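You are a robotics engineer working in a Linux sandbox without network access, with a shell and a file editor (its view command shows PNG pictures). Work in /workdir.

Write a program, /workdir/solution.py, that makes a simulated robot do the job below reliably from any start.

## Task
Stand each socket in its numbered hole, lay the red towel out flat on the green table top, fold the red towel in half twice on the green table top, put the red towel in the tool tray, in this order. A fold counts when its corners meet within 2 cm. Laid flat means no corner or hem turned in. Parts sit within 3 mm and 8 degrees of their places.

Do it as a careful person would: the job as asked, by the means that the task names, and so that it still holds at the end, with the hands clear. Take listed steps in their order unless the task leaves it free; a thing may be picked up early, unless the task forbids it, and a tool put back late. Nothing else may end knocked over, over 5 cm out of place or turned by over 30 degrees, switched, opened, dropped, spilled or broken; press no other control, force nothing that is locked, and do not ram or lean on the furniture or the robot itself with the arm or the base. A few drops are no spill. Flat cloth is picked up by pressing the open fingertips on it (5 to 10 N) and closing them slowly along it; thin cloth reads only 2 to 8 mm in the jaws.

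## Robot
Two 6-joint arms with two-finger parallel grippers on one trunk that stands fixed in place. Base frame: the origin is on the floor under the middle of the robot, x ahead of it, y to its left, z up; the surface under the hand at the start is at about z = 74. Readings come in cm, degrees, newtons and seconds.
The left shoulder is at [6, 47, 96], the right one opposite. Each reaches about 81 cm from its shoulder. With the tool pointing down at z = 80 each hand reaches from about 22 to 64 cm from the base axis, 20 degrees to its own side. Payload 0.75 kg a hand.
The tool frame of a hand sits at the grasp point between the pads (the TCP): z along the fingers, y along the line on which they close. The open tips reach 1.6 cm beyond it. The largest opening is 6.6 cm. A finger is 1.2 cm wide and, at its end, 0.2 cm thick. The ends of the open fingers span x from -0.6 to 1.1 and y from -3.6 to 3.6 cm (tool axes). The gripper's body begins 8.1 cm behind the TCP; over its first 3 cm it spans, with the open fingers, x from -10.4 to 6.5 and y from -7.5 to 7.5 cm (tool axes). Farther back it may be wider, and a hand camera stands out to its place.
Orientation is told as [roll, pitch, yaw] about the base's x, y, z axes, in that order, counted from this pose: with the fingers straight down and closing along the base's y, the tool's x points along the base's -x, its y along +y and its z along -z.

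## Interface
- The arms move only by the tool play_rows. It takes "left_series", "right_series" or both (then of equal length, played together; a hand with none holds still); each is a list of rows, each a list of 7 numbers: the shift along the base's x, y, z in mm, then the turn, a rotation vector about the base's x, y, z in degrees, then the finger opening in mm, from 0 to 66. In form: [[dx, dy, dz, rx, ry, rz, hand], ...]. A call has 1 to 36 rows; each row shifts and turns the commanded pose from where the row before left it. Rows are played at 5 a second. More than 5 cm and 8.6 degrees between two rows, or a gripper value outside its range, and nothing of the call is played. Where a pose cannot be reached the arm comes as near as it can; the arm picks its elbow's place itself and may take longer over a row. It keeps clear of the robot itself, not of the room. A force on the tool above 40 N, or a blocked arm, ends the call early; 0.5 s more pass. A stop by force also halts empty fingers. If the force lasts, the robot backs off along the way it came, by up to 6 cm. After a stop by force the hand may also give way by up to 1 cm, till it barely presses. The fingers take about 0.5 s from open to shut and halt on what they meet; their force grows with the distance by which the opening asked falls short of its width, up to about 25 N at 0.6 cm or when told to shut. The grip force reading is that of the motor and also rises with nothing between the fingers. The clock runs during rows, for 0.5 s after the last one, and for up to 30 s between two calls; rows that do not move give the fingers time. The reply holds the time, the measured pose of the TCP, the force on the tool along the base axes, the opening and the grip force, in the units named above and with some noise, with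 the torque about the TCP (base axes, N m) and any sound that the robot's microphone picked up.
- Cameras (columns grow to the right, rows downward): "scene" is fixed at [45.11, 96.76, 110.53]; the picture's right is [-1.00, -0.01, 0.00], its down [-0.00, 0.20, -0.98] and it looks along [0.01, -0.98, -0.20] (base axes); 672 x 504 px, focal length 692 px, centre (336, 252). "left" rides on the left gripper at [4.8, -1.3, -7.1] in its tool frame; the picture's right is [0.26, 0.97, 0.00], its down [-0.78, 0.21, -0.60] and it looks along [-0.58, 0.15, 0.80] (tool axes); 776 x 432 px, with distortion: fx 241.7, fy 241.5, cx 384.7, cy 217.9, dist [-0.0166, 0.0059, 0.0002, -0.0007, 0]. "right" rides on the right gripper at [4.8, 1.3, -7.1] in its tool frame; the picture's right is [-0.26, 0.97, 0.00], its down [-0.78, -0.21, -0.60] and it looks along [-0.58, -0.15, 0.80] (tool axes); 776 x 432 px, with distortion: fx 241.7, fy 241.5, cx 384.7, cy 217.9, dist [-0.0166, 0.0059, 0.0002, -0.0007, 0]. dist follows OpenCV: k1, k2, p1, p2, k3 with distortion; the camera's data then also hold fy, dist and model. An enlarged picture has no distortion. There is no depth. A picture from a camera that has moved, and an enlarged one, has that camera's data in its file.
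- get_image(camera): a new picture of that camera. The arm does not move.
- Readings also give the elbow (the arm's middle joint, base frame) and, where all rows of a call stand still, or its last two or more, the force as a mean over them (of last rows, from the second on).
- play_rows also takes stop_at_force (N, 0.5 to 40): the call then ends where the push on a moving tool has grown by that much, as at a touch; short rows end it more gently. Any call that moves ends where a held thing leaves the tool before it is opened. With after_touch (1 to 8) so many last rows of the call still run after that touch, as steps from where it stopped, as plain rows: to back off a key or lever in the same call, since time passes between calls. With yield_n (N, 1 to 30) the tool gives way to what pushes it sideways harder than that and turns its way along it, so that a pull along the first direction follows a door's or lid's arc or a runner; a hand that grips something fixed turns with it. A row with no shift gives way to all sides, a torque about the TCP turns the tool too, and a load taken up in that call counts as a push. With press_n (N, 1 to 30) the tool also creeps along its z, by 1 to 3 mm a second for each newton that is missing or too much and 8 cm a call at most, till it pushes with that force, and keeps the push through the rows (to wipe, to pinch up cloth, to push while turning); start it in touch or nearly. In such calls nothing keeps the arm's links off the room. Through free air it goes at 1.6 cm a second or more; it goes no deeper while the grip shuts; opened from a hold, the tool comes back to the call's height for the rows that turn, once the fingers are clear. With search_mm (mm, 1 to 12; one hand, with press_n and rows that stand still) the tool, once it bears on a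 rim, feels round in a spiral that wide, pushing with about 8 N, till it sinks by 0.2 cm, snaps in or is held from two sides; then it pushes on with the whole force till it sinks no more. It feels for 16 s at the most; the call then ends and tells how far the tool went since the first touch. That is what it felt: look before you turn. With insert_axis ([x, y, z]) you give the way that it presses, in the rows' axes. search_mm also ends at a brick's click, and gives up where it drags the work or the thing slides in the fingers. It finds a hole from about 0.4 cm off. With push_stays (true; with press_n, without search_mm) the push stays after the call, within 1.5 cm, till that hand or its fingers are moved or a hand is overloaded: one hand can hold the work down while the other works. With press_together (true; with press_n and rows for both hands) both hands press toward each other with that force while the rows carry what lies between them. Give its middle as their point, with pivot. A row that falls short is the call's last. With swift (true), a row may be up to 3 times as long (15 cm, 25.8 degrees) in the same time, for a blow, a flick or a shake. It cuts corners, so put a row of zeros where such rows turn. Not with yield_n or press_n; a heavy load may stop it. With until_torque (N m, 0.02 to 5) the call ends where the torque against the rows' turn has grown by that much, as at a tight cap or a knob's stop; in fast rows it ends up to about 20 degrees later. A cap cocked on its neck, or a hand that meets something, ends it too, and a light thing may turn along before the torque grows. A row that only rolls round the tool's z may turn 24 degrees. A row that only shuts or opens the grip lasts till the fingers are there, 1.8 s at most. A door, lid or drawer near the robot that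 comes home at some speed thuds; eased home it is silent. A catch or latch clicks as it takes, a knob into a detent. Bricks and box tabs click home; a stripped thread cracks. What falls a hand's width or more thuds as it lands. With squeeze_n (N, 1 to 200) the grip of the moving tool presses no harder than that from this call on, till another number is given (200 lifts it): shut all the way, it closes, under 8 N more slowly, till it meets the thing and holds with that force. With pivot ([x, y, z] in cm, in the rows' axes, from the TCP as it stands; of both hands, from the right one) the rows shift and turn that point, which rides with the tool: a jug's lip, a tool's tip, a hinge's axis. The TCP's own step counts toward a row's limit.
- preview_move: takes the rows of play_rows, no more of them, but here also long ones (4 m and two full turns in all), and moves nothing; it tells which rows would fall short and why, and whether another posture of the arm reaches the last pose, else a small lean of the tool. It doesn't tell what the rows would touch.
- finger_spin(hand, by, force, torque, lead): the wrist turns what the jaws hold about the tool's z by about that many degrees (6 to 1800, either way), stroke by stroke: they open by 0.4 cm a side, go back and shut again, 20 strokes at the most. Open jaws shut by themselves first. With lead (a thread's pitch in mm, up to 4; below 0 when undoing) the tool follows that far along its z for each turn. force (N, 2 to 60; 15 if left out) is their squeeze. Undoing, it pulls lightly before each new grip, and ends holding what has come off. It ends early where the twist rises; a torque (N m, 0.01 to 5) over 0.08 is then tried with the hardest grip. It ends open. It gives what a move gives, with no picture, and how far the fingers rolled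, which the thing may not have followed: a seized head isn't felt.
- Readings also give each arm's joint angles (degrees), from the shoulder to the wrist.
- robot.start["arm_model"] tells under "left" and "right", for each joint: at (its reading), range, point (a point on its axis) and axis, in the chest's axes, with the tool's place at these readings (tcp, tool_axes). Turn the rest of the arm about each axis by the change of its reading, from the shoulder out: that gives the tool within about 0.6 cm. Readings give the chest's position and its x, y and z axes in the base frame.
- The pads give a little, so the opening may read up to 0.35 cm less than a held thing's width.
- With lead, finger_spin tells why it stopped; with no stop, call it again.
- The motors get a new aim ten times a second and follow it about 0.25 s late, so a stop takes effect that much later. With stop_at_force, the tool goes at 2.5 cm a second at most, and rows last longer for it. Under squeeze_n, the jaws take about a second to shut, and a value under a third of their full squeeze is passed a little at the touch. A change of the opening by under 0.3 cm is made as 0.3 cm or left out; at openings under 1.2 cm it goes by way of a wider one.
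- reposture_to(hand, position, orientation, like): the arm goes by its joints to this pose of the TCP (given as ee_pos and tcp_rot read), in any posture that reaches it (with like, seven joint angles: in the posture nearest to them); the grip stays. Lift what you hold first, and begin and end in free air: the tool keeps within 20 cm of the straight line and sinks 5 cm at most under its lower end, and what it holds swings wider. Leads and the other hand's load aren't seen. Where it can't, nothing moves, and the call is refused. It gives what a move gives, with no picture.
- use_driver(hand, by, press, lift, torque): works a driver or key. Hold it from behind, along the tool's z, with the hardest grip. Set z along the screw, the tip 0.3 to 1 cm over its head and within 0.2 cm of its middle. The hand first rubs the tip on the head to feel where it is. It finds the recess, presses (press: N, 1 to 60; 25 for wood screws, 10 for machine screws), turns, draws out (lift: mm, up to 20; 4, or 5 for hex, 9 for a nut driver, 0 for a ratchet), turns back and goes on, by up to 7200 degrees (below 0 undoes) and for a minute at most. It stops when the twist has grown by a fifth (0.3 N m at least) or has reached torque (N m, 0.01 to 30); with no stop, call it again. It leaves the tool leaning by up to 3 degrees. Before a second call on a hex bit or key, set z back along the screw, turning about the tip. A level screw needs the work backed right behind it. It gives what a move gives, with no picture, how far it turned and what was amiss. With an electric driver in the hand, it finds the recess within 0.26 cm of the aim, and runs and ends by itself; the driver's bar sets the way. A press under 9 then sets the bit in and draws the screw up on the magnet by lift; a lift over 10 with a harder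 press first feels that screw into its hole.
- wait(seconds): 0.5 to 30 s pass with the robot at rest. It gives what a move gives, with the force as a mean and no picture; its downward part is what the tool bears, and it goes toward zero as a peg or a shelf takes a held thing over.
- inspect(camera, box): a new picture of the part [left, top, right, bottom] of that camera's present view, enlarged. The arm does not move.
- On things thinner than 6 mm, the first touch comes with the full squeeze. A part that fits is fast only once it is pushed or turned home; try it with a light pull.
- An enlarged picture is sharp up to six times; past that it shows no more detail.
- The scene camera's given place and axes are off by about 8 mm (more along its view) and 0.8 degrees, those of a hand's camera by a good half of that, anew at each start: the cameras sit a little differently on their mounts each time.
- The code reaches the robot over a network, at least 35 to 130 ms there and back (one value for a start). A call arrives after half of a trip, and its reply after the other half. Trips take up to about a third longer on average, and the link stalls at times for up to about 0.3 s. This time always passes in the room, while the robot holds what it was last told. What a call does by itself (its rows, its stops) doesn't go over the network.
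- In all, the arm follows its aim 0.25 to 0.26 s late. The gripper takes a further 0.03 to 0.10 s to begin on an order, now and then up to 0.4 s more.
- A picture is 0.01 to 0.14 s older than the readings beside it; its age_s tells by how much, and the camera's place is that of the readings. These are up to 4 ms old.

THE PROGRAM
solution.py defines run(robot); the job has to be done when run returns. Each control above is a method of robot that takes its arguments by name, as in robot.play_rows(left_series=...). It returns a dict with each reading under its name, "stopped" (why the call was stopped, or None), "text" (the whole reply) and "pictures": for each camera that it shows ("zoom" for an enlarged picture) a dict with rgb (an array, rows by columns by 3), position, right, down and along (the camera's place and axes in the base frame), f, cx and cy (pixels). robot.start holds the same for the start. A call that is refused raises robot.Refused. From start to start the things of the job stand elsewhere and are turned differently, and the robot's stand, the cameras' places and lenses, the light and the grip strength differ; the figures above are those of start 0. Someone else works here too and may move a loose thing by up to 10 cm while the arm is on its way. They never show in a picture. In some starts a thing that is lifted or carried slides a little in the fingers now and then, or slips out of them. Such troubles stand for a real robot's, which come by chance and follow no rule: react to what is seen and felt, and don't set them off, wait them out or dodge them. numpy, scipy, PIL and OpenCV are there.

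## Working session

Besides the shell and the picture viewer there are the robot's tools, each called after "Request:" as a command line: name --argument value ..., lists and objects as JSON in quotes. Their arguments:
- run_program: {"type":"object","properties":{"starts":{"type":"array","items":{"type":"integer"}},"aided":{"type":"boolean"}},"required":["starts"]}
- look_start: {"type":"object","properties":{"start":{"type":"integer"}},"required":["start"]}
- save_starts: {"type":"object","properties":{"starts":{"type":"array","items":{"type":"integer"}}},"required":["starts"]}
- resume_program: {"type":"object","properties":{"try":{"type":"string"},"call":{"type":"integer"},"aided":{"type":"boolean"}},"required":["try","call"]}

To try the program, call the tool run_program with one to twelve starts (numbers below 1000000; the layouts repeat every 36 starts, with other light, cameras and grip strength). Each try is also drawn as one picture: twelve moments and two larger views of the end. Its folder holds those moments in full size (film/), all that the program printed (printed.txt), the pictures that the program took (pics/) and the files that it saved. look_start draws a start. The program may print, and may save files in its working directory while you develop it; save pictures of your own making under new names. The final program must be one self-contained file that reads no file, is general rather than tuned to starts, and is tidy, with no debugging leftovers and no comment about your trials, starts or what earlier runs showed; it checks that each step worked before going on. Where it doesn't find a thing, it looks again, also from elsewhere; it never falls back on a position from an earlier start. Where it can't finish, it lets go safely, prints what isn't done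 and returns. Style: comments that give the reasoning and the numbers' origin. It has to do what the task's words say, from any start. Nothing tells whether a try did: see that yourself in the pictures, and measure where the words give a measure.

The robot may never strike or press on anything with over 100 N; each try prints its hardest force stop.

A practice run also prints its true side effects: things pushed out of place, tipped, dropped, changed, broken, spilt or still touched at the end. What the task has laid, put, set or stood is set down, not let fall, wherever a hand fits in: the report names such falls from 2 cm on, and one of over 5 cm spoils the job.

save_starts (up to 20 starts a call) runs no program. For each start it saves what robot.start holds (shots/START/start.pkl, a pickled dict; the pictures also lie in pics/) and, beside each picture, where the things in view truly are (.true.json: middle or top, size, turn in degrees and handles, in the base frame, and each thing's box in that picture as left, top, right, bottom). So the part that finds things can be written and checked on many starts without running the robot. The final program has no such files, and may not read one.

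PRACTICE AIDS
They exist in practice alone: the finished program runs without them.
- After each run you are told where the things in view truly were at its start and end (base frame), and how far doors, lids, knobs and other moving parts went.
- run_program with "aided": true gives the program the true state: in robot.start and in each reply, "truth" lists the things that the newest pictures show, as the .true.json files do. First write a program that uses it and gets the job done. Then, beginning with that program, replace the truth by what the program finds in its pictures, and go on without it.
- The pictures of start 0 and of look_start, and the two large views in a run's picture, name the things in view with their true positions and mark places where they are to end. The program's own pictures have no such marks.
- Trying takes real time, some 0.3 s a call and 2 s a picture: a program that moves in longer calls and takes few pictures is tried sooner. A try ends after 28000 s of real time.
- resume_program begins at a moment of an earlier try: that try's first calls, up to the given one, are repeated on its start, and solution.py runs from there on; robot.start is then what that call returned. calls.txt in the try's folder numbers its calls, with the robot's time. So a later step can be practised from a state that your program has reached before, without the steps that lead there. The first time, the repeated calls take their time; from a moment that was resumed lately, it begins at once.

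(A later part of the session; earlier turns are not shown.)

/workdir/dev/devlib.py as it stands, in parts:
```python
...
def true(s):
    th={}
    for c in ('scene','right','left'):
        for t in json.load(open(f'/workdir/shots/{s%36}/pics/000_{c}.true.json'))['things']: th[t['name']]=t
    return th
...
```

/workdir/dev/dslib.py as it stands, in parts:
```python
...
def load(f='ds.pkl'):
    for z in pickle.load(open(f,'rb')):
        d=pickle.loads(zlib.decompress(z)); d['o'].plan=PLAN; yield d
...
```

```bash
cd /workdir/dev && sed -n 470,826p p4_towel.py; cat p5_main.py
```

```text
        self.peels = 0                      # tries at opening a folded towel
        self.rounds = 0                     # moves of the towel in all

    def look(self, near=MIDDLE):
        """See the towel from four places, which between them leave nothing hidden by the fingers.
        If it is not where it was expected (y = near), look again where it is, or to both sides."""
        rig, sides = self.rig, [-22, 20, MIDDLE]
        for _ in range(5):
            views = []
            for x, y, roll in ((43, 16, 30), (38, 15, -30)):
                poses = {arm: reaching_look(arm, (x, near + arm.side * y, 105), arm.side * roll) for arm in rig.arms}
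                for arm in rig.arms:
                    rig.unwind(arm, poses[arm])
                rig.move({arm: arm.by_joints(poses[arm]) for arm in rig.arms}, speed=20, rest=2,
                         openings=dict.fromkeys(rig.arms, FULL_OPEN))
                views += [rig.look(arm) for arm in rig.arms]
            try:
                self.outline = Outline(views)
            except Trouble:
                if not sides:
                    raise
                near = sides.pop(0)
                continue
            o = self.outline; keep('outline', (o.line, 4)); note('OUTLINE area', int(o.area), 'middle', o.middle, o.depths, o.widths, o.dent, 0 if o.is_flat() else 1 if o.is_strip() else 2 if o.is_quarter() else None); tw('seen')  # dev
            if abs(np.clip(self.outline.middle[1], -22, 20) - near) < 13:
                return
            near = np.clip(self.outline.middle[1], -22, 20)

    # ------------------------------------------------------------ laying out

    def hem(self, a, b):
        """Which of the towel's four hems two tips would be the ends of, told by the way they face."""
        across = left_of(a.place - b.place)
        return round((bearing(across * np.sign(across @ (a.inward + b.inward))) - self.turned) / (np.pi / 2)) % 4

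    def promise(self, a, b):
        """A hem's promise, less for tips that were missed, and for a hem that has been held of late:
        what one way of laying has left turned in, only another way brings out."""
        misses = sum((norm(self.missed - tip.place) < 4).sum() for tip in (a, b))
        return self.outline.promise(a, b) - 0.8 * misses - 2.5 * self.uses[self.hem(a, b)]

    def far_end(self, hanging):
        """The x at which hands that lay outward end: the hem then lies on the table, if they reach so far."""
        return min(self.rig.front + 3 + hanging, 59)

    def spreading_grips(self, a, b):
        """Grips for two tips, and whether the towel is then laid outward: it keeps the same side up,
        as turning it over would turn the held hem back."""
        for left, right in sorted([(a, b), (b, a)], key=lambda two: two[1].place[1] - two[0].place[1]):
            outward = (left.inward + right.inward) @ left_of(left.place - right.place) > 0
            grips = unit(left.place - right.place)[1] > -0.4 and self.pair(
                lambda arm, tilt: self.corner_grips(arm, left if arm is self.rig.left else right, tilt),
                self.far_end(28) if outward else self.rig.front + 9)
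            if grips:
                return grips, outward
        return None

    def spread(self, grips, outward, hem):
        """Lift the towel by two pinches, stretch it between them and lay it down."""
        rig = self.rig
        line, centre = (rig.left.tip() - rig.right.tip())[:2], (rig.left.tip() + rig.right.tip())[:2] / 2
        spin, width = wrap(np.pi / 2 - bearing(line)), max(norm(line) - 1.0, 16)

        def rising(grip, share):
            half = (norm(line) + share * (width - norm(line))) / 2 * direction(bearing(line) + share * spin)
            place = centre + share * ((42 if outward else 50, MIDDLE) - centre) + grip.arm.side * half
            return grip.holding_at(place, 4 + 22 * np.sqrt(share), share * spin)

        note('spread', outward, int(spin / DEG), *[int((g.heading + spin) / DEG) for g in grips])  # dev
        if not self.carry(grips, [[rising(grip, share) for share in (0, 0.1, 0.4, 0.7, 1)] for grip in grips], speed=12):
            return self.give_up(grips)
        grips = [grip.turned(spin) for grip in grips]
        width = self.stretch(grips)
        inset = 1.2 + 2 * np.mean([np.abs(grip.gather) for grip in grips], axis=0)
        long_hem = width + 2 * inset[1] > FLAT.mean()
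        note('eased', width, width + 2 * inset[1], rig.left.opening, rig.right.opening); tw('taut')  # dev
        hanging = FLAT[0 if long_hem else 1] - inset[0]
        end = self.far_end(hanging) if outward else rig.front + 4 + inset[0]
        ends = [np.array([end, MIDDLE + grip.arm.side * width / 2]) for grip in grips]
        if not self.holding(grips):
            laid = False
        elif outward and long_hem:
            laid = self.drag_over_edge(grips, ends, hanging, 2.5)
        else:
            laid = self.touch_down(grips, ends, np.array([1 if outward else -1, 0]), hanging,
                                   end - rig.front if outward else 70 - 0.4 * max(hanging - 26, 0) - end, 2.5)
        if not laid:
            return self.give_up(grips)
        self.uses = 0.6 * self.uses + np.eye(4)[hem]
        self.turned, self.taut = np.pi * outward - hem * np.pi / 2, outward and long_hem
        self.unpinch(grips)

    def drag(self, grip, shift):
        """Drag the towel over the table by one pinch."""
        out = grip.place + shift - grip.arm.shoulder[:2]
        end = grip.arm.shoulder[:2] + unit(out) * min(norm(out), 63)
        end = np.maximum(end, [self.rig.front + 8, -24])
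        note('DRAG', grip.arm.name, grip.place, end, label(grip.place - 1.5 * grip.gather))  # dev
        self.carry([grip], [[grip.holding_at(grip.arm.tip(), 4), grip.holding_at(end, 4), grip.holding_at(end, 2.5)]], speed=12)
        self.give_up([grip])

    def take(self, grips, tips):
        """Pinch at these tips; True if all hold. A miss is undone and remembered."""
        if self.hover(grips, self.outline):
            if self.pinch(grips, 6.0):
                self.missed, self.taut = np.zeros((0, 2)), False
                return True
            tips = [tip for tip, grip in zip(tips, grips) if not self.holding([grip])]
            self.unpinch(grips)
        self.missed = np.r_[self.missed, [tip.place for tip in tips]]
        return False

    def open_further(self):
        """One step toward a flat towel. Hung up by the two ends of any hem, it falls open. If the
        best hems are out of reach, they are dragged nearer; with no hem at all, it is trailed."""
        outline, tips = self.outline, self.outline.tips()
        pairs = sorted(((self.promise(a, b), a, b) for a, b in itertools.combinations(tips, 2) if norm(a.place - b.place) > 16),
                       key=lambda pair: -pair[0])
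        shift = (45, MIDDLE) - np.mean([outline.middle, *[(a.place + b.place) / 2 for _, a, b in pairs[:1]]], axis=0)
        may_drag = norm(shift) > 5 and self.drags < 2
        for promise, a, b in pairs:
            if may_drag and promise < pairs[0][0] - 1.2:
                break
            chosen = self.spreading_grips(a, b)
            if chosen:
                note('CHOSEN', promise, *[x for t in (a, b) for x in (t.place, t.oddness, label(t.place))], 'best', pairs[0][0], 'hem', self.hem(a, b), self.uses)  # dev
                self.drags = 0
                if self.take(chosen[0], sorted((a, b), key=lambda tip: norm(tip.place - chosen[0][0].place))):
                    self.spread(*chosen, self.hem(a, b))
                return
        # A drag pulls the foremost tip, as cloth cannot be pushed; a trail takes the likeliest corner.
        lead = unit(shift) / 6 * may_drag
        for tip in sorted(tips, key=lambda tip: tip.oddness - tip.place @ lead + (norm(self.missed - tip.place) < 4).sum()):
            grips = sorted((grip for arm in self.rig.arms for grip in self.corner_grips(arm, tip)),
                           key=lambda grip: grip.cost + max(norm(grip.place + shift - grip.arm.shoulder[:2]) - 63, 0) / 5)[:1]
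            if grips:
                self.drags = self.drags + 1 if may_drag else 0
                if self.take(grips, [tip]):
                    self.uses = np.zeros(4)
                    if may_drag:
                        self.drag(grips[0], shift)
                    else:
                        self.trail(grips[0])
                return
        raise Trouble("the towel lies out of reach")

    def peel(self):
        """Open a folded towel. A pinch would take all its layers, so the upper one is caught by its
        edge, next to a corner. The sides are tried in turn, first those that folding leaves open."""
        for facing in np.roll([(0, -1), (0, 1), (-1, 0), (1, 0)], -self.peels, axis=0):
            self.peels += 1
            ends, normal = self.outline.side(facing)
            edge = ends[0] + 3 * unit(ends[1] - ends[0])
            for arm in sorted(self.rig.arms, key=lambda arm: norm(edge - arm.shoulder[:2])):
                grips = self.edge_grips(arm, edge, normal, *ONE_HEM)
                if grips:
                    note('PEEL', arm.name, facing, edge)  # dev
                    if self.hover(grips, self.outline):
                        self.pinch(grips, 4.0)
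                        self.uses = np.zeros(4)
                        return self.trail(grips[0]) if self.holding(grips) else self.unpinch(grips)
                    return None
        return self.open_further()

    # ------------------------------------------------------------ folding

    def fold_lengthwise(self):
        """The first fold: each hand pinches one end of the long middle line. Lifted by that ridge, the
        towel falls in half by itself; nothing has to be aimed at a corner, and no corner is creased."""
        rig, outline = self.rig, self.outline
        hanging = (FLAT[0] - FOLD_PINCH) / 2
        end = rig.front + 5 + hanging
        grips = self.pair(lambda arm, tilt: self.grips_at(
            arm, outline.corners[int(arm is rig.right)].mean(0) - arm.side * 1.8 * outline.leftward,
            bearing(outline.outward), FOLD_PINCH, least_tilt=tilt), end)
        note('FOLD1', bool(grips))  # dev
        if not grips:
            return self.open_further()
        if not self.hover(grips, outline):
            return None
        if not self.pinch(grips, 7.0):
            return self.unpinch(grips)
        width = norm(rig.left.tip() - rig.right.tip())
        lifted = self.carry(grips, [[grip.holding_at(grip.arm.tip(), hanging + 3)] for grip in grips], speed=8, rest=1)
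        tw('up')  # dev
        grips = [grip.turned(-bearing(outline.outward)) for grip in grips]
        if lifted and self.drag_over_edge(grips, [np.array([end, STRIP + grip.arm.side * width / 2]) for grip in grips], hanging, 2.2):
            return self.let_go(grips)
        return self.give_up(grips)

    def right_end(self, before, forward):
        """The middle of the strip's right end, seen by the right hand while the left one holds the other."""
        rig, arm = self.rig, self.rig.right
        # The fingers leave the picture free from 3 cm behind the camera to 17 cm ahead of it.
        rig.go(arm, *arm.by_joints(reaching(arm, at_height(before - 4.5 * forward, 100), bearing(-forward), 0)), speed=20, rest=2)
        view = rig.look(arm)
        rig.go(arm, *arm.by_joints(looking(arm, (36, -40, 104))), speed=20)
        try:
            return Outline([view], (CLOTH_PLAN.points - before) @ forward > -13).side(forward)[0].mean(0)
        except Trouble:
            return None

    def hem_stays(self, arm, outward):
        """Whether a hand that has lifted an edge has left a hem behind. Cloth in the jaws narrows to
        a point at the fingertips; a layer that has stayed shows red right beside the outer finger."""
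        view, (place, axes) = self.rig.look(arm), arm.pose()
        beside = [place + axes @ [x, 0, TIP] + at_height(out * outward, 0) for x in np.linspace(0, 0.8, 9) for out in (0.8, 1.0, 1.2)]
        columns, rows = view.pixels(np.array(beside)).round().astype(int).T
        note('BAND', view.red()[rows, columns].sum() - view.green()[rows, columns].sum(), arm.opening); tw('lifted')  # dev
        return view.red()[rows, columns].sum() >= view.green()[rows, columns].sum()

    def lay_back(self, grip, place, outward):
        """Put a bitten edge back, and sweep its hem out flat with the inner finger."""
        arm = grip.arm
        note('LAY BACK')  # dev
        self.carry([grip], [[grip.holding_at(place, 1.6)]], speed=8)
        self.rig.jaws({arm: [2.0, 4.0]})
        self.rig.go(arm, *[shifted(arm.pose(), at_height(3 * outward, height)) for height in (0, 4)], speed=6)
        self.lift_off([grip])

    def lift_hems(self, arm, facing, bite):
        """Bite the middle of a side and lift it; gives the grip if all hems have come along, else lets go."""
        ends, normal = self.outline.side(facing)
        edge = ends.mean(0)
        grips = self.edge_grips(arm, edge, normal, *bite[:3])
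        note('FOLD2' if arm is self.rig.left else 'STOW', bool(grips), edge, 'kind', bite[0], round(bite[1] / DEG), bite[3])  # dev
        if not grips:
            return self.peel()
        grip, = grips
        if not self.hover(grips, self.outline):
            return None
        if not self.pinch(grips, bite[3]):
            return self.let_go(grips)
        lifted = self.carry(grips, [[grip.holding_at(arm.tip(), 2.5), grip.holding_at(edge - 3 * normal, 6.5)]], speed=7, rest=1)
        return self.lay_back(grip, edge - 1.2 * normal, normal) if not lifted or self.hem_stays(arm, normal) else grip

    def fold_crosswise(self, bite):
        """The second fold: the left hand takes both layers by the middle of the strip's left end
        and leads them over to the right end, on an arc flat enough to leave the lower half at rest."""
        arm = self.rig.left
        (near, normal), (far, forward) = [(ends.mean(0), normal) for ends, normal in map(self.outline.side, ((0, 1), (0, -1)))]
        grip = self.lift_hems(arm, normal, bite)
        if not grip:
            return None
        # The cloth slides under the inner finger by chance amounts. Drawn taut, the strip tells by
        # its other end how much of its length is in the jaws.
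        drawn = self.carry([grip], [[grip.holding_at(near - 1.5 * normal, 2.2), grip.holding_at(near + 0.7 * normal, 2.0)]], speed=6)
        start, seen = arm.tip()[:2], self.right_end(far, forward)
        held = np.inf if seen is None else norm(far - near) - norm(seen - start)
        note('BITE', held, 'tip', arm.tip(), 'seen', seen, 'was', far); tw('dragged')  # dev
        # More than one step of the weave in the jaws is a ridge, whose outer side would stay turned in.
        if not drawn or not -1 < held < 2.3:
            return self.lay_back(grip, start, normal)
        # The hand goes 1.2 past the end. That draws the lower half along a little, and the bend comes
        # out tight, with the hems level: a slack bend leaves the upper half short.
        end = seen + (1.2 - held) * unit(seen - start) - [0.2, 0]
        radius = norm(end - start) / 2
        arc = [grip.holding_at(start + share * (end - start), height) for share, height in (
            (0.08, 9), (0.25, 0.65 * radius), (0.5, 0.85 * radius), (0.75, 0.55 * radius), (0.9, 5.5), (0.97, 3.2))]
        if self.carry([grip], [arc], speed=8):
            self.carry([grip], [[grip.holding_at(end, 1.6)]], speed=4, rest=1)
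        note('ARC', arm.tip(), end, np.arccos(-arm.pose()[1][2, 2]) / DEG); tw('down')  # dev
        return self.let_go([grip])

    # ------------------------------------------------------------ into the tray

    def stow(self, bite):
        """Take the folded towel by its four hems, which face the tray, and draw it in over the rim;
        True if it has come so far. The jaws keep the hems together: drawn by its bend, the towel
        would unroll by a step of the weave, and a hem left out would be turned under at the rim."""
        rig, arm = self.rig, self.rig.right
        toward = max(direction(self.tray[2] + np.arange(4) * np.pi / 2).T, key=lambda way: -way[1])
        normal = self.outline.side(toward)[1]
        grip = self.lift_hems(arm, normal, bite)
        if not grip:
            return False
        grip.tilt, start, spin = 0, arm.tip()[:2], wrap(bearing(toward) - bearing(normal))
        # The towel's middle trails 8.3 behind the fingertips, and the hand is 7.5 wide to each side.
        end = np.maximum(self.tray[:2] + 8.3 * toward, [0, rig.wall + 8.5])
        run = (end - start) @ toward
        # It comes in line with the tray in the first half of the way, and trails straight in the second.
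        way = [grip.holding_at(end - short * run * toward + aside * (start - end + run * toward), height, (1 - aside) * spin)
               for short, aside, height in ((0.9, 0.7, 5), (0.62, 0.05, 5.5), (0.3, 0, 5.5), (0.05, 0, 4.2), (0, 0, 2.2))]
        self.carry([grip], [way], speed=7, rest=1)
        note('STOWED', arm.tip(), arm.opening); rig.look(arm); tw('down')  # dev
        self.let_go([grip])
        return True

    def look_at_tray(self):
        """Find the tray anew; gives the towel's outline if it is in sight there."""
        views = tray_views(self.rig, self.tray)
        tray = find_tray(views)
        if tray is None:
            raise Trouble("the tray was not found")
        self.tray = tray
        try:
            return Outline(views)
        except Trouble:
            return None

    # ------------------------------------------------------------ the three steps

    def count_round(self):
        self.rounds += 1
        if CLOCK[0] > self.limit: raise Trouble('time')  # dev
        if self.rounds > 60:
            raise Trouble("the towel does not come to lie as it should")

    def lay_flat(self):
        """Open the towel until it lies flat. A drag over the table's edge leaves it the smoothest, so
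        that is to be the last move. The picture's measures are themselves uncertain by some mm, so
        the limits widen a little each time that the towel only just misses them."""
        near_misses, self.peels = 0, 0
        while not (self.outline.is_flat(min(0.1 * max(near_misses - 2, 0), 0.4)) and (self.taut or near_misses > 2)):
            self.count_round()
            near_misses += self.outline.is_flat()
            if self.outline.is_doubled():
                self.peel()
            else:
                self.open_further()
            self.look()
        note('FLAT')  # dev

    def fold_twice(self, slack):
        """Fold the flat towel twice; True if both folds have come out right."""
        self.look_at_tray()
        while self.outline.is_flat():
            self.count_round()
            self.fold_lengthwise()
            self.look(STRIP)
            meet('fold1')  # dev
        folded, bites = self.outline.is_strip(slack), itertools.cycle(TWO_HEMS)
        # A bite that has failed may have left the strip's end a little ruffled.
        while folded and self.outline.is_strip(slack + 0.7):
            self.count_round()
            self.fold_crosswise(next(bites))
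            self.look(self.outline.middle[1] - 5)
            meet('fold2')  # dev
        return folded and self.outline.is_quarter(slack)

    def put_away(self):
        """Put the folded towel in the tray; True if it lies there, still folded."""
        for bite in itertools.cycle(FOUR_HEMS):
            self.count_round()
            if self.stow(bite):
                seen = self.look_at_tray()
                meet('stow')  # dev
                if seen: note('OUTLINE area', int(seen.area), 'middle', seen.middle, seen.depths, seen.widths, seen.dent, 'beyond', beyond(self.tray, TRAY_SIZE, seen.line).max(), 2 if seen.is_quarter() else None)  # dev
                # Seen from aside, a towel that lies raised on the tray's floor looks up to 1 larger.
                if seen and beyond(self.tray, TRAY_SIZE, seen.line).max() < 0.5 and seen.is_quarter(1.0):
                    return True
                self.look(-22)
                return False
            self.look(self.outline.middle[1])
            meet('stow')  # dev
            if not self.outline.is_quarter(0.5):
                return False
from p4_towel import *  # dev


# ---------------------------------------------------------------------------- the whole job

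STEPS = ("stand the sockets in their holes", "lay the towel out flat", "fold the towel twice", "put the towel in the tray")


def work(rig):
    """Do the job, and yield how many of its steps stand done whenever that changes.
    A fold that has gone wrong is opened again, and the towel is begun anew."""
    sockets = Sockets(rig, survey(rig))
    sockets.run()
    note('SOCKETS DONE astray', sockets.home - sockets.block[:2])  # dev
    towel = Towel(rig, sockets.tray, sockets.block)
    towel.limit = CLOCK[0] + LIMIT  # dev
    yield 1
    towel.look(-14)
    for attempt in itertools.count():
        towel.lay_flat()
        yield 2
        if towel.fold_twice(slack=0.1 * attempt):
            yield 3
            if towel.put_away():
                yield 4
                return
        yield 1


def stand_clear(rig):
    """Set down whatever a hand still holds, open both hands and lift them away."""
    for arm in rig.arms:
        if arm.asked < HOLDS < arm.opening:
            rig.go(arm, shifted(arm.pose(), (TABLE + 1 - arm.tip()[2]) * UP), speed=2.5, stop_at_force=12)
            rig.jaws({arm: [min(arm.opening + 2, FULL_OPEN)] * 2})
    rig.move({arm: [shifted(arm.pose(), max(TABLE + 12 - arm.tip()[2], 0) * UP)] for arm in rig.arms})
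    rig.move({arm: arm.by_joints(looking(arm, (36, 30 * arm.side, 102))) for arm in rig.arms},
             openings=dict.fromkeys(rig.arms, FULL_OPEN))


def run(robot):
    rig, done = Rig(robot), 0
    try:
        for done in work(rig):
            pass
        print("Done: the sockets stand in their holes, and the towel lies folded in the tray.")
    except (Trouble, robot.Refused) as trouble:
        print("Stopped: %s. Not done: %s." % (trouble, "; ".join(STEPS[done:])))
    finally:
        stand_clear(rig)
```

```bash
cd /workdir/dev && cat rb.sh mkres.py e28.py bites.py hooks.py; cat res.py | cut -c1-300
```

```text
#!/bin/bash
# rb.sh eNN.py 'python line'  : resume build with an extra line
cd /workdir/dev; echo "$2" > var.py; ./build.sh p1_core.py p2_vision.py p3_sockets.py p4_towel.py hooks.py res.py var.py $1
"""usage: mkres.py RUN:CALL ...  -> res.py, with what a resumed program needs of the earlier try."""
from devlib import *
import sys, base64, p1_core as C
out={}
for a in sys.argv[1:]:
    n,c=a.split(':'); c=int(c); r=Run(n)
    while r.log[c][0]!='play_rows': c-=1
    base=r.get('resumed') or {}
    off=base.get('call',0)
    st=pickle.loads([v for k,v in r.state.items() if k[1]=='start'][0])
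    rig=C.Rig(Fake(st)); last=None
    for name,k,rep in r.log[:c-off+1]:
        if 'left_ee_pos' in rep:
            last=rep
            for arm in rig.arms: arm.take(rep)
    e=r.get('errors')
    txt=open(r.d+'/notes.txt').read()
    wall,front=[float(x) for x in [l for l in txt.splitlines() if '] wall' in l][0].split()[-2:]]
    small=dict(st); small['pictures']={c_:dict(p,rgb=p['rgb'][::8,::8].copy()) for c_,p in st['pictures'].items()}; small.pop('truth',None); small.pop('text',None)
    extra={t:r.get(t,c-off) for t in ('tray',)}
    assert r.log[c-off][0]=='play_rows', r.log[c-off][0]
    out[tuple(np.round(last['left_ee_pos'][:2]+last['right_ee_pos'][:2],1))+(round(last['t']),)]=dict(start=small,errors=e,wall=wall,front=front,call=c,name=n,balance=[a.balance for a in rig.arms],truth=r.truth[c-off],**extra)
    print(a,c,last['t'],r.truth[c-off]['red towel']['own_corners'])
open('res.py','w').write('''
import base64, zlib
RESUME = pickle.loads(zlib.decompress(base64.b64decode(%r)))
def resumed(robot):
    now = robot.start
    key = min(RESUME, key=lambda k: abs(k[4] - now['t']) + norm(np.array(k[:4]) - (now['left_ee_pos'][:2] + now['right_ee_pos'][:2])))
    s = RESUME[key]; robot.start = s['start']; keep('start', s['start']); keep('errors', s['errors']); keep('resumed', dict(call=s['call']))
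    for k, v in s['truth'].items(): TRUTH.setdefault(k, v)
    rig = Rig(robot); rig.wall, rig.front = s['wall'], s['front']; note('RESUMED', s['name'], s['call']); note('wall', rig.wall, rig.front)
    for arm, e, b in zip(rig.arms, s['errors'], s['balance']):
        arm.errors, arm.balance = e, b; arm.read = np.array(now[arm.name + '_joint angles'])[MOVING_JOINTS] * DEG * arm.signs; arm.take(now)
        arm.asked = 0.0 if arm.opening < 1.5 else arm.opening
    rig.saved = s
    return rig
'''%base64.b64encode(__import__('zlib').compress(pickle.dumps(out))).decode())
from p4_towel import *  # dev
from hooks import *  # dev

from bites import *  # dev
def job(robot):
    rig = resumed(robot)
    line = [l for l in TRAYS if l[0] == rig.saved['name']][0]
    t = Towel(rig, np.array(line[1]), np.array([71, -38.2, 1.7, 76.6, 0, 0]))
    t.look(2); meet('before')
    for v in V:
        strip = t.outline.widths.max() > 30
        arm = rig.left if strip else rig.right
        ends, normal = t.outline.side(v.get('side', (0, 1) if strip else (0, -1))); edge = ends.mean(0) + v.get('off', 0) * unit(ends[1] - ends[0])
        grip = bite(t, arm, edge, normal, **v); grips = [grip]
        t.carry(grips, [[grip.holding_at(arm.tip(), 2.5), grip.holding_at(edge - 3 * normal, 6.5)]], speed=7, rest=1)
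        stays = t.hem_stays(arm, normal)
        if v.get('go') and (v['go'] > 1 or not stays):
            toward = np.array([0, -1.]); grip.tilt, start, spin = 0, arm.tip()[:2], wrap(bearing(toward) - bearing(normal))
            end = t.tray[:2] + 8.3 * toward + [v.get('dx', 0), 0]; run = (end - start) @ toward
            way = [grip.holding_at(end - short * run * toward + aside * (start - end + run * toward), height, (1 - aside) * spin)
                   for short, aside, height in ((0.9, 0.7, 5), (0.62, 0.05, 5.5), (0.3, 0, 5.5), (0.05, 0, 4.2), (0, 0, 2.2))]
            t.carry(grips, [way], speed=7, rest=1); t.let_go(grips); t.look_at_tray(); meet('after'); tw('end'); break
        t.lay_back(grip, edge - 1.2 * normal, normal)
        if v is not V[-1]: t.look(0)
        meet('after')
    print(' '.join((l.split(' max ')[1][:4] + '\n' if 'MEET' in l else 'z' + str([round(c[2] - 74) for c in eval(l[l.index('[['):l.index(']]') + 2])]) if 'lifted' in l else l.split('] ', 1)[1][:50].rstrip()) for l in open('notes.txt') if l.split()[3] in ('MEET', 'PINCH', 'BAND', 'lifted', 'STOPPED', 'STEP')))

TRAYS = [('042_start140', [40.7, -45.7, 1.57]), ('042_start138', [40.1, -48.1, 1.57]), ('042_start133', [38, -48.7, 1.52]), ('042_start142', [38.3, -47.7, 1.57]), ('042_start134', [40, -47.9, 1.57])]
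run = harness(job)
from p4_towel import *  # dev
from hooks import *  # dev

def bite(t, arm, edge, normal, w=4.2, roll=10, rise=None, depth=3.35, F=4.0, steps=6, out=0.7, along=0, **_):
    rig = t.rig
    grips = t.edge_grips(arm, edge + (out - 0.7) * normal, normal, w, roll * DEG, depth + out - 0.7)
    if along: grips = t.grips_at(arm, edge - along * normal, bearing(left_of(normal)), w)[:1]
    if not grips: return None
    grip, = grips
    t.hover(grips, t.outline)
    rig.move({arm: [grip.pose(3)]}, speed=8); rig.move({arm: [grip.pose(1.2)]}, speed=5)
    depths = t.press_down(grips, F); tw('pressed')
    p0, ax0 = arm.pose(); axis = np.cross(at_height(-normal, 0), UP); inward = at_height(-normal, 0)
    opens = [*np.linspace(w, 1.4, steps + 1)[1:], 0.0, 0.0]
    def pose(o):
        p = shifted((p0, ax0), (w - o) / w * grip.way())
        if not rise: return p
        r = np.interp(o, rise[:2], [rise[2] - roll, 0]) * DEG
        inner = p[0] + TIP * ax0[:, 2] + o / 2 * (np.cos(roll * DEG) * inward + np.sin(roll * DEG) * UP)
        return inner + turn(r * axis) @ (p[0] - inner), turn(r * axis) @ ax0
    rig.play({arm: arm.rows([pose(o) for o in opens])}, {arm: opens})
    shut = arm.opening; z = arm.tip()[2] - 74; t.ease_off(depths, 0.3); tries = [shut]
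    for slack in (0.1, 0.4, 0.4):
        if arm.squeeze < FIRM and arm.opening > HOLDS:
            tries.append(arm.opening); rig.jaws({arm: [max(arm.opening + slack, 0.35), 0.0, 0.0]})
    note('PINCH', tries, arm.opening, 'z', z)
    return grip

from p1_core import *  # dev

import pickle, time, os, sys, traceback
np.set_printoptions(precision=2, suppress=True, linewidth=220)
LOG = []; T0 = time.time(); CLOCK = [0.0, 0]; TRUTH = {}
def note(*a):
    a = ['%.2f' % x if isinstance(x, (float, np.floating)) else x for x in a]
    with open('notes.txt', 'a') as f: print('[c%d t%.0f w%.0f]' % (CLOCK[1], CLOCK[0], time.time() - T0), *a, file=f)
class Recorder:
    def __init__(s, robot):
        s.robot = robot; s.start = robot.start; s.Refused = robot.Refused; s.last = robot.start
        LOG.append(('start', {}, robot.start))
        for t in robot.start.get('truth', []): TRUTH[t['name']] = t
    def __getattr__(s, name):
        def call(**k):
            r = getattr(s.robot, name)(**k); CLOCK[1] += 1
            if 't' in r: CLOCK[0] = r['t']
            if 'left_ee_pos' in r: s.last = r
            for t in r.get('truth', []): TRUTH[t['name']] = t
            q = dict(r)
            if r.get('pictures'): q['pictures'] = {c: {d: e for d, e in p.items() if d != 'rgb'} for c, p in r['pictures'].items()}
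            LOG.append((name, k, q))
            if r.get('stopped'): note('STOPPED', r['stopped'])
            for key in r:
                if 'out of reach' in key or 'sound' in key: note('KEY', key, r[key])
            return r
        return call
def tw(tag):
    t = TRUTH.get('red towel')
    if not t: return None
    if tag: note(tag, *[(k, v) if k not in ('own_corners', 'lies_open', 'top_z') else v for k, v in t.items() if k not in ('name', 'box', 'corners', 'centre')])
    return np.array(t['own_corners'])
STATE = {}
def keep(tag, thing):
    STATE[(CLOCK[1], tag)] = pickle.dumps(thing)
def dump():
    pickle.dump(LOG, open('log.pkl', 'wb')); pickle.dump(STATE, open('state.pkl', 'wb'))
def harness(job):
    def run(robot):
        try: job(Recorder(robot))
        except Exception: note(traceback.format_exc()); print(traceback.format_exc()[-600:])
        dump(); print('calls', CLOCK[1], 't', CLOCK[0], 'wall %.0f' % (time.time() - T0))
    return run
def label(place):
    c = tw(None)
    if c is None: return None
    d = np.linalg.norm(c[:, :2] - place, axis=1)
    return int(d.argmin()) if d.min() < 2.5 else None
def meet(tag):
    c = tw(None)
    if c is None: return
    z = c[:, 2]; c = c[:, :2]
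    note('MEET', tag, 'a', c[0] - c[1], c[3] - c[2], 'b', c[0] - c[3], c[1] - c[2], 'max', np.linalg.norm(c[:, None] - c, axis=-1).max(), 'z', z)

import base64, zlib
RESUME = pickle.loads(zlib.decompress(base64.b64decode('eJyMvAdwa2l2Htgv9Mv5PT4+vsCcc84kwAgQJEGCJECAyDkQgYhEJnLOGQRzeDl094zG0rrWPZK2ymvVqnarZJc1sqSZntQzGlke1+56t8pV9p7L1z0aaeQtof+6fQFcAPc75zvf+c4F8WwX00vF5z5BbpZUfX3ooVwr2zC0MrkKFb9VppVqxGyVim1IhS6puWwpW5VKpkKfnh0D/+dpDBt85JHzgv6U3+dNLaXqZy+Ezg2n8Hg8
def resumed(robot):
    now = robot.start
    key = min(RESUME, key=lambda k: abs(k[4] - now['t']) + norm(np.array(k[:4]) - (now['left_ee_pos'][:2] + now['right_ee_pos'][:2])))
    s = RESUME[key]; robot.start = s['start']; keep('start', s['start']); keep('errors', s['errors']); keep('resumed', dict(call=s['call']))
    for k, v in s['truth'].items(): TRUTH.setdefault(k, v)
    rig = Rig(robot); rig.wall, rig.front = s['wall'], s['front']; note('RESUMED', s['name'], s['call']); note('wall', rig.wall, rig.front)
    for arm, e, b in zip(rig.arms, s['errors'], s['balance']):
        arm.errors, arm.balance = e, b; arm.read = np.array(now[arm.name + '_joint angles'])[MOVING_JOINTS] * DEG * arm.signs; arm.take(now)
        arm.asked = 0.0 if arm.opening < 1.5 else arm.opening
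    rig.saved = s
    return rig
```

```bash
cd /workdir; python3 - <<'E'
import json,glob
import numpy as np
for s in range(36):
    f=glob.glob(f'shots/{s}/pics/*scene*.true.json')
    d=json.load(open(f[0]))
    if s==0: print(json.dumps(d)[:1500])
    L=d if isinstance(d,list) else d.get('things',d)
    out=[]
    for t in L:
        if any(k in t['name'] for k in ('tray','block','table','shirt')):
            out.append((t['name'][:10],{k:t[k] for k in t if k in('middle','top','turn','turn_deg','yaw')}))
    if s%3==0: print(s,out)
E
```

```text
{"time_s": 0.0, "things": [{"name": "socket block", "centre": [77.5, -44.6, 75.3], "size": [24.0, 6.2, 2.6], "yaw": 77.0, "tilt": 0, "foot_top_z": [74.0, 76.6], "box": [149, 261, 227, 301]}, {"name": "thirteen millimetre socket", "centre": [54.6, -42.2, 76.3], "size": [2.2, 2.2, 3.8], "yaw": -2.0, "tilt": 0, "foot_top_z": [74.4, 78.2], "box": [294, 267, 304, 285]}, {"name": "seventeen millimetre socket", "centre": [38.7, -52.1, 76.3], "size": [2.4, 2.4, 3.8], "yaw": -2.0, "tilt": 0, "foot_top_z": [74.4, 78.2], "box": [368, 257, 380, 268]}, {"name": "nineteen millimetre socket", "centre": [46.9, -46.9, 76.3], "size": [2.7, 2.7, 3.8], "yaw": -2.0, "tilt": 0, "foot_top_z": [74.4, 78.2], "box": [330, 262, 343, 282]}, {"name": "twenty-two millimetre socket", "centre": [54.2, -52.6, 76.3], "size": [3.1, 3.1, 3.8], "yaw": -2.0, "tilt": 0, "foot_top_z": [74.4, 78.2], "box": [297, 256, 311, 276]}, {"name": "twenty-seven millimetre socket", "centre": [39.6, -41.6, 76.3], "size": [3.7, 3.7, 3.8], "yaw": -2.0, "tilt": 0, "foot_top_z": [74.4, 78.2], "box": [363, 267, 381, 286]}, {"name": "red towel", "centre": [54.6, -22.7, 75.8], "corners": [[43.8, -29.2, 75.4], [65.6, -30.9, 75.8], [65.0, -9.6, 74.1], [45.7, -19.7, 74.9]], "top_z": 79.2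, "own_corners": [[49.1, -19.0, 74.1], [43.8, -29.2, 75.4], [61.3, -28.1, 74.1], [65.0, -9.6, 74.1]], "lies_open": 0.32, "box": [212, 280, 351, 339]}, {"name": "green table top", "top": [65.0, 7.7, 74.0], "size": [142.6, 68.0], "yaw": 90.0}, {"name": "tra
0 [('socket blo', {'yaw': 77.0}), ('green tabl', {'top': [65.0, 7.7, 74.0], 'yaw': 90.0}), ('tray', {'top': [47.4, -46.9, 74.4], 'yaw': -2.0}), ('tool tray', {'yaw': -2.0})]
3 [('socket blo', {'yaw': 158.0}), ('green tabl', {'top': [60.0, 7.7, 74.0], 'yaw': 90.0}), ('tray', {'top': [39.5, -47.0, 74.4], 'yaw': -91.0}), ('tool tray', {'yaw': -91.0})]
6 [('socket blo', {'yaw': -121.0}), ('green tabl', {'top': [60.0, 7.7, 74.0], 'yaw': 90.0}), ('tray', {'top': [38.2, -48.3, 74.4], 'yaw': -89.0}), ('tool tray', {'yaw': -89.0})]
9 [('socket blo', {'yaw': 101.0}), ('green tabl', {'top': [60.0, 7.7, 74.0], 'yaw': 90.0}), ('tray', {'top': [41.6, -48.5, 74.4], 'yaw': -89.0}), ('tool tray', {'yaw': -89.0})]
12 [('socket blo', {'yaw': -97.0}), ('green tabl', {'top': [60.0, 7.7, 74.0], 'yaw': 90.0}), ('tray', {'top': [43.9, -47.2, 74.4], 'yaw': -94.0}), ('tool tray', {'yaw': -94.0})]
15 [('socket blo', {'yaw': 86.0}), ('green tabl', {'top': [60.0, 7.7, 74.0], 'yaw': 90.0}), ('tray', {'top': [41.4, -46.7, 74.4], 'yaw': -92.0}), ('tool tray', {'yaw': -92.0})]
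18 [('socket blo', {'yaw': 146.0}), ('green tabl', {'top': [60.0, 7.7, 74.0], 'yaw': 90.0}), ('tray', {'top': [40.1, -48.4, 74.4], 'yaw': -92.0}), ('tool tray', {'yaw': -92.0})]
21 [('socket blo', {'yaw': -56.0}), ('green tabl', {'top': [60.0, 7.7, 74.0], 'yaw': 90.0}), ('tray', {'top': [43.3, -47.0, 74.4], 'yaw': -88.0}), ('tool tray', {'yaw': -88.0})]
24 [('socket blo', {'yaw': 149.0}), ('green tabl', {'top': [60.0, 7.7, 74.0], 'yaw': 90.0}), ('tray', {'top': [40.0, -46.0, 74.4], 'yaw': -90.0}), ('tool tray', {'yaw': -90.0})]
27 [('socket blo', {'yaw': 78.0}), ('green tabl', {'top': [60.0, 7.7, 74.0], 'yaw': 90.0}), ('tray', {'top': [38.8, -47.6, 74.4], 'yaw': -90.0}), ('tool tray', {'yaw': -90.0})]
30 [('socket blo', {'yaw': -149.0}), ('green tabl', {'top': [60.0, 7.7, 74.0], 'yaw': 90.0}), ('tray', {'top': [40.5, -48.0, 74.4], 'yaw': -89.0}), ('tool tray', {'yaw': -89.0})]
33 [('socket blo', {'yaw': -124.0}), ('green tabl', {'top': [60.0, 7.7, 74.0], 'yaw': 90.0}), ('tray', {'top': [42.5, -48.1, 74.4], 'yaw': -92.0}), ('tool tray', {'yaw': -92.0})]
```

```bash
cd /workdir; python3 - <<'E'
import json,glob
for s in range(36):
    f=glob.glob(f'shots/{s}/pics/*scene*.true.json')
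    L={t['name']:t for t in json.load(open(f[0]))['things']}
    tr=L.get('tray',{}); g=L.get('green table top',{}); b=L.get('socket block',{})
    print(s, 'front',g.get('top',[0])[0]-34,'tray',tr.get('top'),tr.get('size'),tr.get('yaw'),L.get('tool tray',{}).get('size'),'block',b.get('centre'),b.get('yaw'))
E
grep -n "TRAY_\|def find_tray\|def tray_views\|def beyond\|def looking\|def own" dev/p2_vision.py dev/p3_sockets.py | head -30
```

```text
0 front 31.0 tray [47.4, -46.9, 74.4] [27.9, 21.9] -2.0 [28.5, 22.5, 2.2] block [77.5, -44.6, 75.3] 77.0
1 front 26.0 tray [38.9, -46.7, 74.4] [27.9, 21.9] -86.0 [28.5, 22.5, 2.2] block [65.6, -42.7, 75.3] -29.0
2 front 26.0 tray [41.8, -48.2, 74.4] [27.9, 21.9] -90.0 [28.5, 22.5, 2.2] block [64.3, -48.0, 75.3] -59.0
3 front 26.0 tray [39.5, -47.0, 74.4] [27.9, 21.9] -91.0 [28.5, 22.5, 2.2] block [72.7, -42.4, 75.3] 158.0
4 front 26.0 tray [39.6, -46.3, 74.4] [27.9, 21.9] -89.0 [28.5, 22.5, 2.2] block [73.0, -40.4, 75.3] -86.0
5 front 26.0 tray [40.5, -47.3, 74.4] [27.9, 21.9] -95.0 [28.5, 22.5, 2.2] block [71.2, -38.2, 75.3] 97.0
6 front 26.0 tray [38.2, -48.3, 74.4] [27.9, 21.9] -89.0 [28.5, 22.5, 2.2] block [74.9, -44.3, 75.3] -121.0
7 front 26.0 tray [39.2, -47.3, 74.4] [27.9, 21.9] -88.0 [28.5, 22.5, 2.2] block [70.8, -50.0, 75.3] -9.0
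8 front 26.0 tray [39.8, -48.1, 74.4] [27.9, 21.9] -90.0 [28.5, 22.5, 2.2] block [69.4, -48.0, 75.3] -57.0
9 front 26.0 tray [41.6, -48.5, 74.4] [27.9, 21.9] -89.0 [28.5, 22.5, 2.2] block [66.2, -45.8, 75.3] 101.0
10 front 26.0 tray [39.7, -47.9, 74.4] [27.9, 21.9] -86.0 [28.5, 22.5, 2.2] block [60.7, -48.3, 75.3] 83.0
11 front 26.0 tray [38.8, -46.2, 74.4] [27.9, 21.9] -89.0 [28.5, 22.5, 2.2] block [76.1, -42.7, 75.3] 139.0
12 front 26.0 tray [43.9, -47.2, 74.4] [27.9, 21.9] -94.0 [28.5, 22.5, 2.2] block [71.5, -37.3, 75.3] -97.0
13 front 26.0 tray [39.0, -46.8, 74.4] [27.9, 21.9] -88.0 [28.5, 22.5, 2.2] block [76.6, -41.0, 75.3] 9.0
14 front 26.0 tray [39.4, -46.4, 74.4] [27.9, 21.9] -88.0 [28.5, 22.5, 2.2] block [74.7, -42.3, 75.3] 28.0
15 front 26.0 tray [41.4, -46.7, 74.4] [27.9, 21.9] -92.0 [28.5, 22.5, 2.2] block [72.1, -38.0, 75.3] 86.0
16 front 26.0 tray [38.2, -48.1, 74.4] [27.9, 21.9] -91.0 [28.5, 22.5, 2.2] block [75.0, -50.1, 75.3] -178.0
17 front 26.0 tray [40.5, -48.3, 74.4] [27.9, 21.9] -90.0 [28.5, 22.5, 2.2] block [77.7, -43.9, 75.3] 27.0
18 front 26.0 tray [40.1, -48.4, 74.4] [27.9, 21.9] -92.0 [28.5, 22.5, 2.2] block [74.8, -36.4, 75.3] 146.0
19 front 26.0 tray [39.6, -48.4, 74.4] [27.9, 21.9] -89.0 [28.5, 22.5, 2.2] block [71.5, -43.7, 75.3] 35.0
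20 front 26.0 tray [41.8, -49.0, 74.4] [27.9, 21.9] 93.0 [28.5, 22.5, 2.2] block [68.0, -49.9, 75.3] -53.0
21 front 26.0 tray [43.3, -47.0, 74.4] [27.9, 21.9] -88.0 [28.5, 22.5, 2.2] block [74.5, -46.3, 75.3] -56.0
22 front 26.0 tray [39.5, -46.4, 74.4] [27.9, 21.9] -90.0 [28.5, 22.5, 2.2] block [69.5, -37.4, 75.3] -101.0
23 front 26.0 tray [39.0, -47.1, 74.4] [27.9, 21.9] -89.0 [28.5, 22.5, 2.2] block [58.4, -51.8, 75.3] -81.0
24 front 26.0 tray [40.0, -46.0, 74.4] [27.9, 21.9] -90.0 [28.5, 22.5, 2.2] block [74.1, -52.1, 75.3] 149.0
25 front 26.0 tray [38.6, -48.3, 74.4] [27.9, 21.9] -92.0 [28.5, 22.5, 2.2] block [70.9, -40.8, 75.3] -120.0
26 front 26.0 tray [40.0, -47.9, 74.4] [27.9, 21.9] -89.0 [28.5, 22.5, 2.2] block [70.8, -45.9, 75.3] 99.0
27 front 26.0 tray [38.8, -47.6, 74.4] [27.9, 21.9] -90.0 [28.5, 22.5, 2.2] block [70.3, -41.6, 75.3] 78.0
28 front 26.0 tray [44.2, -48.0, 74.4] [27.9, 21.9] -90.0 [28.5, 22.5, 2.2] block [69.0, -44.9, 75.3] 76.0
29 front 26.0 tray [40.1, -47.2, 74.4] [27.9, 21.9] -90.0 [28.5, 22.5, 2.2] block [62.9, -51.2, 75.3] 99.0
30 front 26.0 tray [40.5, -48.0, 74.4] [27.9, 21.9] -89.0 [28.5, 22.5, 2.2] block [73.4, -47.4, 75.3] -149.0
31 front 31.0 tray [45.1, -46.4, 74.4] [27.9, 21.9] -92.0 [28.5, 22.5, 2.2] block [71.5, -44.5, 75.3] -176.0
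32 front 26.0 tray [40.4, -46.2, 74.4] [27.9, 21.9] -91.0 [28.5, 22.5, 2.2] block [71.6, -46.9, 75.3] 38.0
33 front 26.0 tray [42.5, -48.1, 74.4] [27.9, 21.9] -92.0 [28.5, 22.5, 2.2] block [68.8, -44.8, 75.3] -124.0
34 front 26.0 tray [38.5, -47.7, 74.4] [27.9, 21.9] -89.0 [28.5, 22.5, 2.2] block [69.0, -43.1, 75.3] 69.0
35 front 26.0 tray [43.3, -46.0, 74.4] [27.9, 21.9] -180.0 [28.5, 22.5, 2.2] block [70.7, -40.7, 75.3] -79.0
dev/p2_vision.py:13:TRAY_SIZE, TRAY_FLOOR, TRAY_RIM = np.array([28.5, 22.5]), TABLE + 0.4, TABLE + 2.2
dev/p2_vision.py:25:def own(pose, points):
dev/p2_vision.py:30:def beyond(pose, size, points):
dev/p2_vision.py:230:def find_tray(views):
dev/p2_vision.py:237:        votes += view.from_above(plan, TRAY_RIM, np.float32(yellow) - view.green()) * view.sees(plan, TRAY_RIM, 2.0)
dev/p2_vision.py:240:        outside = beyond(np.zeros(3), TRAY_SIZE, points)
dev/p2_vision.py:304:        for circle in socket_tops(view, TRAY_FLOOR + SOCKET_HEIGHT):
dev/p2_vision.py:314:    plan, level, seen, plain = Plan(BENCH_LOW, (85, -5), 0.2), TRAY_FLOOR + width / 2, 0.2, 0
dev/p3_sockets.py:6:def looking(arm, place, tilt=0, roll=0):
dev/p3_sockets.py:51:def tray_views(rig, tray):
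dev/p3_sockets.py:109:        return self.tray is not None and beyond(self.tray, TRAY_SIZE, places) < 0
dev/p3_sockets.py:112:        return TRAY_FLOOR if self.in_tray(place) else TABLE
dev/p3_sockets.py:197:        return (edge[:, 1].min() - self.rig.wall, beyond(self.tray, TRAY_SIZE, edge).min(),
dev/p3_sockets.py:478:        low = points[points[:, 2] < TRAY_FLOOR + SOCKET_HEIGHT + 1.5]
dev/p3_sockets.py:486:        return (place[0] > self.rig.front + 5 and abs(beyond(self.tray, TRAY_SIZE, place)) > 3.5
dev/p3_sockets.py:528:                rim = np.abs(beyond(self.tray, TRAY_SIZE - 0.3, points[:2])).min()
```

```bash
cd /workdir/dev; sed -n '/^def find_tray/,/^def [a-z_]*(.*/p' p2_vision.py | head -60; sed -n '/^def tray_views/,/^$/p;/^def looking/,/^$/p' p2_vision.py p3_sockets.py; grep -n "TRAY_SIZE =\|TRAY_RIM =\|TRAY_FLOOR =" p*.py | head -3; ls ../runs | tail -22
```

```text
def find_tray(views):
    """The tray's pose: the one large yellow patch."""
    plan = Plan(BENCH_LOW, BENCH_HIGH, 0.3)
    votes = 0
    for view in views:
        hue, saturation, value = view.colours()
        yellow = (hue > 36) & (hue < 62) & (saturation > 0.55) & (value > 0.08)
        votes += view.from_above(plan, TRAY_RIM, np.float32(yellow) - view.green()) * view.sees(plan, TRAY_RIM, 2.0)

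    def pattern(points):
        outside = beyond(np.zeros(3), TRAY_SIZE, points)
        return ((outside < 0) * 2.0 - (outside < 2)) / (outside < 0).sum()

    tray, score = best_match(plan, np.clip(votes, -1, 1), pattern, 21, np.arange(0, 180, 3) * DEG)
    note('find_tray', tray, score)  # dev
    return tray if score > 0.5 else None


def find_wall(views):
def looking(arm, place, tilt=0, roll=0):
    """A pose that leans out from the shoulder by tilt and is rolled about the fingers (degrees).
    The camera looks 36 degrees ahead of the fingers, so at a tilt of -25 it sees almost straight down."""
    place = np.array(place, float)
    return place, hand_axes(arm.radial(place), tilt * DEG) @ about_z(roll * DEG)

def tray_views(rig, tray):
    """Three views of where the tray was last seen, or else of the table's right end."""
    middle = np.array([42, rig.wall + 17]) if tray is None else tray[:2]
    rig.jaws({rig.right: [FULL_OPEN]})
    return look_from(rig, [(at_height(middle + shift, 93), tilt, roll)
                           for shift, tilt, roll in (((6, 2), -25, 0), ((-2, 4), -15, -25), ((9, -3), -20, 20))])

p2_vision.py:13:TRAY_SIZE, TRAY_FLOOR, TRAY_RIM = np.array([28.5, 22.5]), TABLE + 0.4, TABLE + 2.2
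042_start141
042_start142
042_start143
043_start140
044_start140
045_start140
046_start140
047_start140
048_start140
049_start140
050_start144
050_start145
050_start146
050_start147
050_start148
050_start149
050_start150
050_start151
050_start152
050_start153
050_start154
050_start155
```

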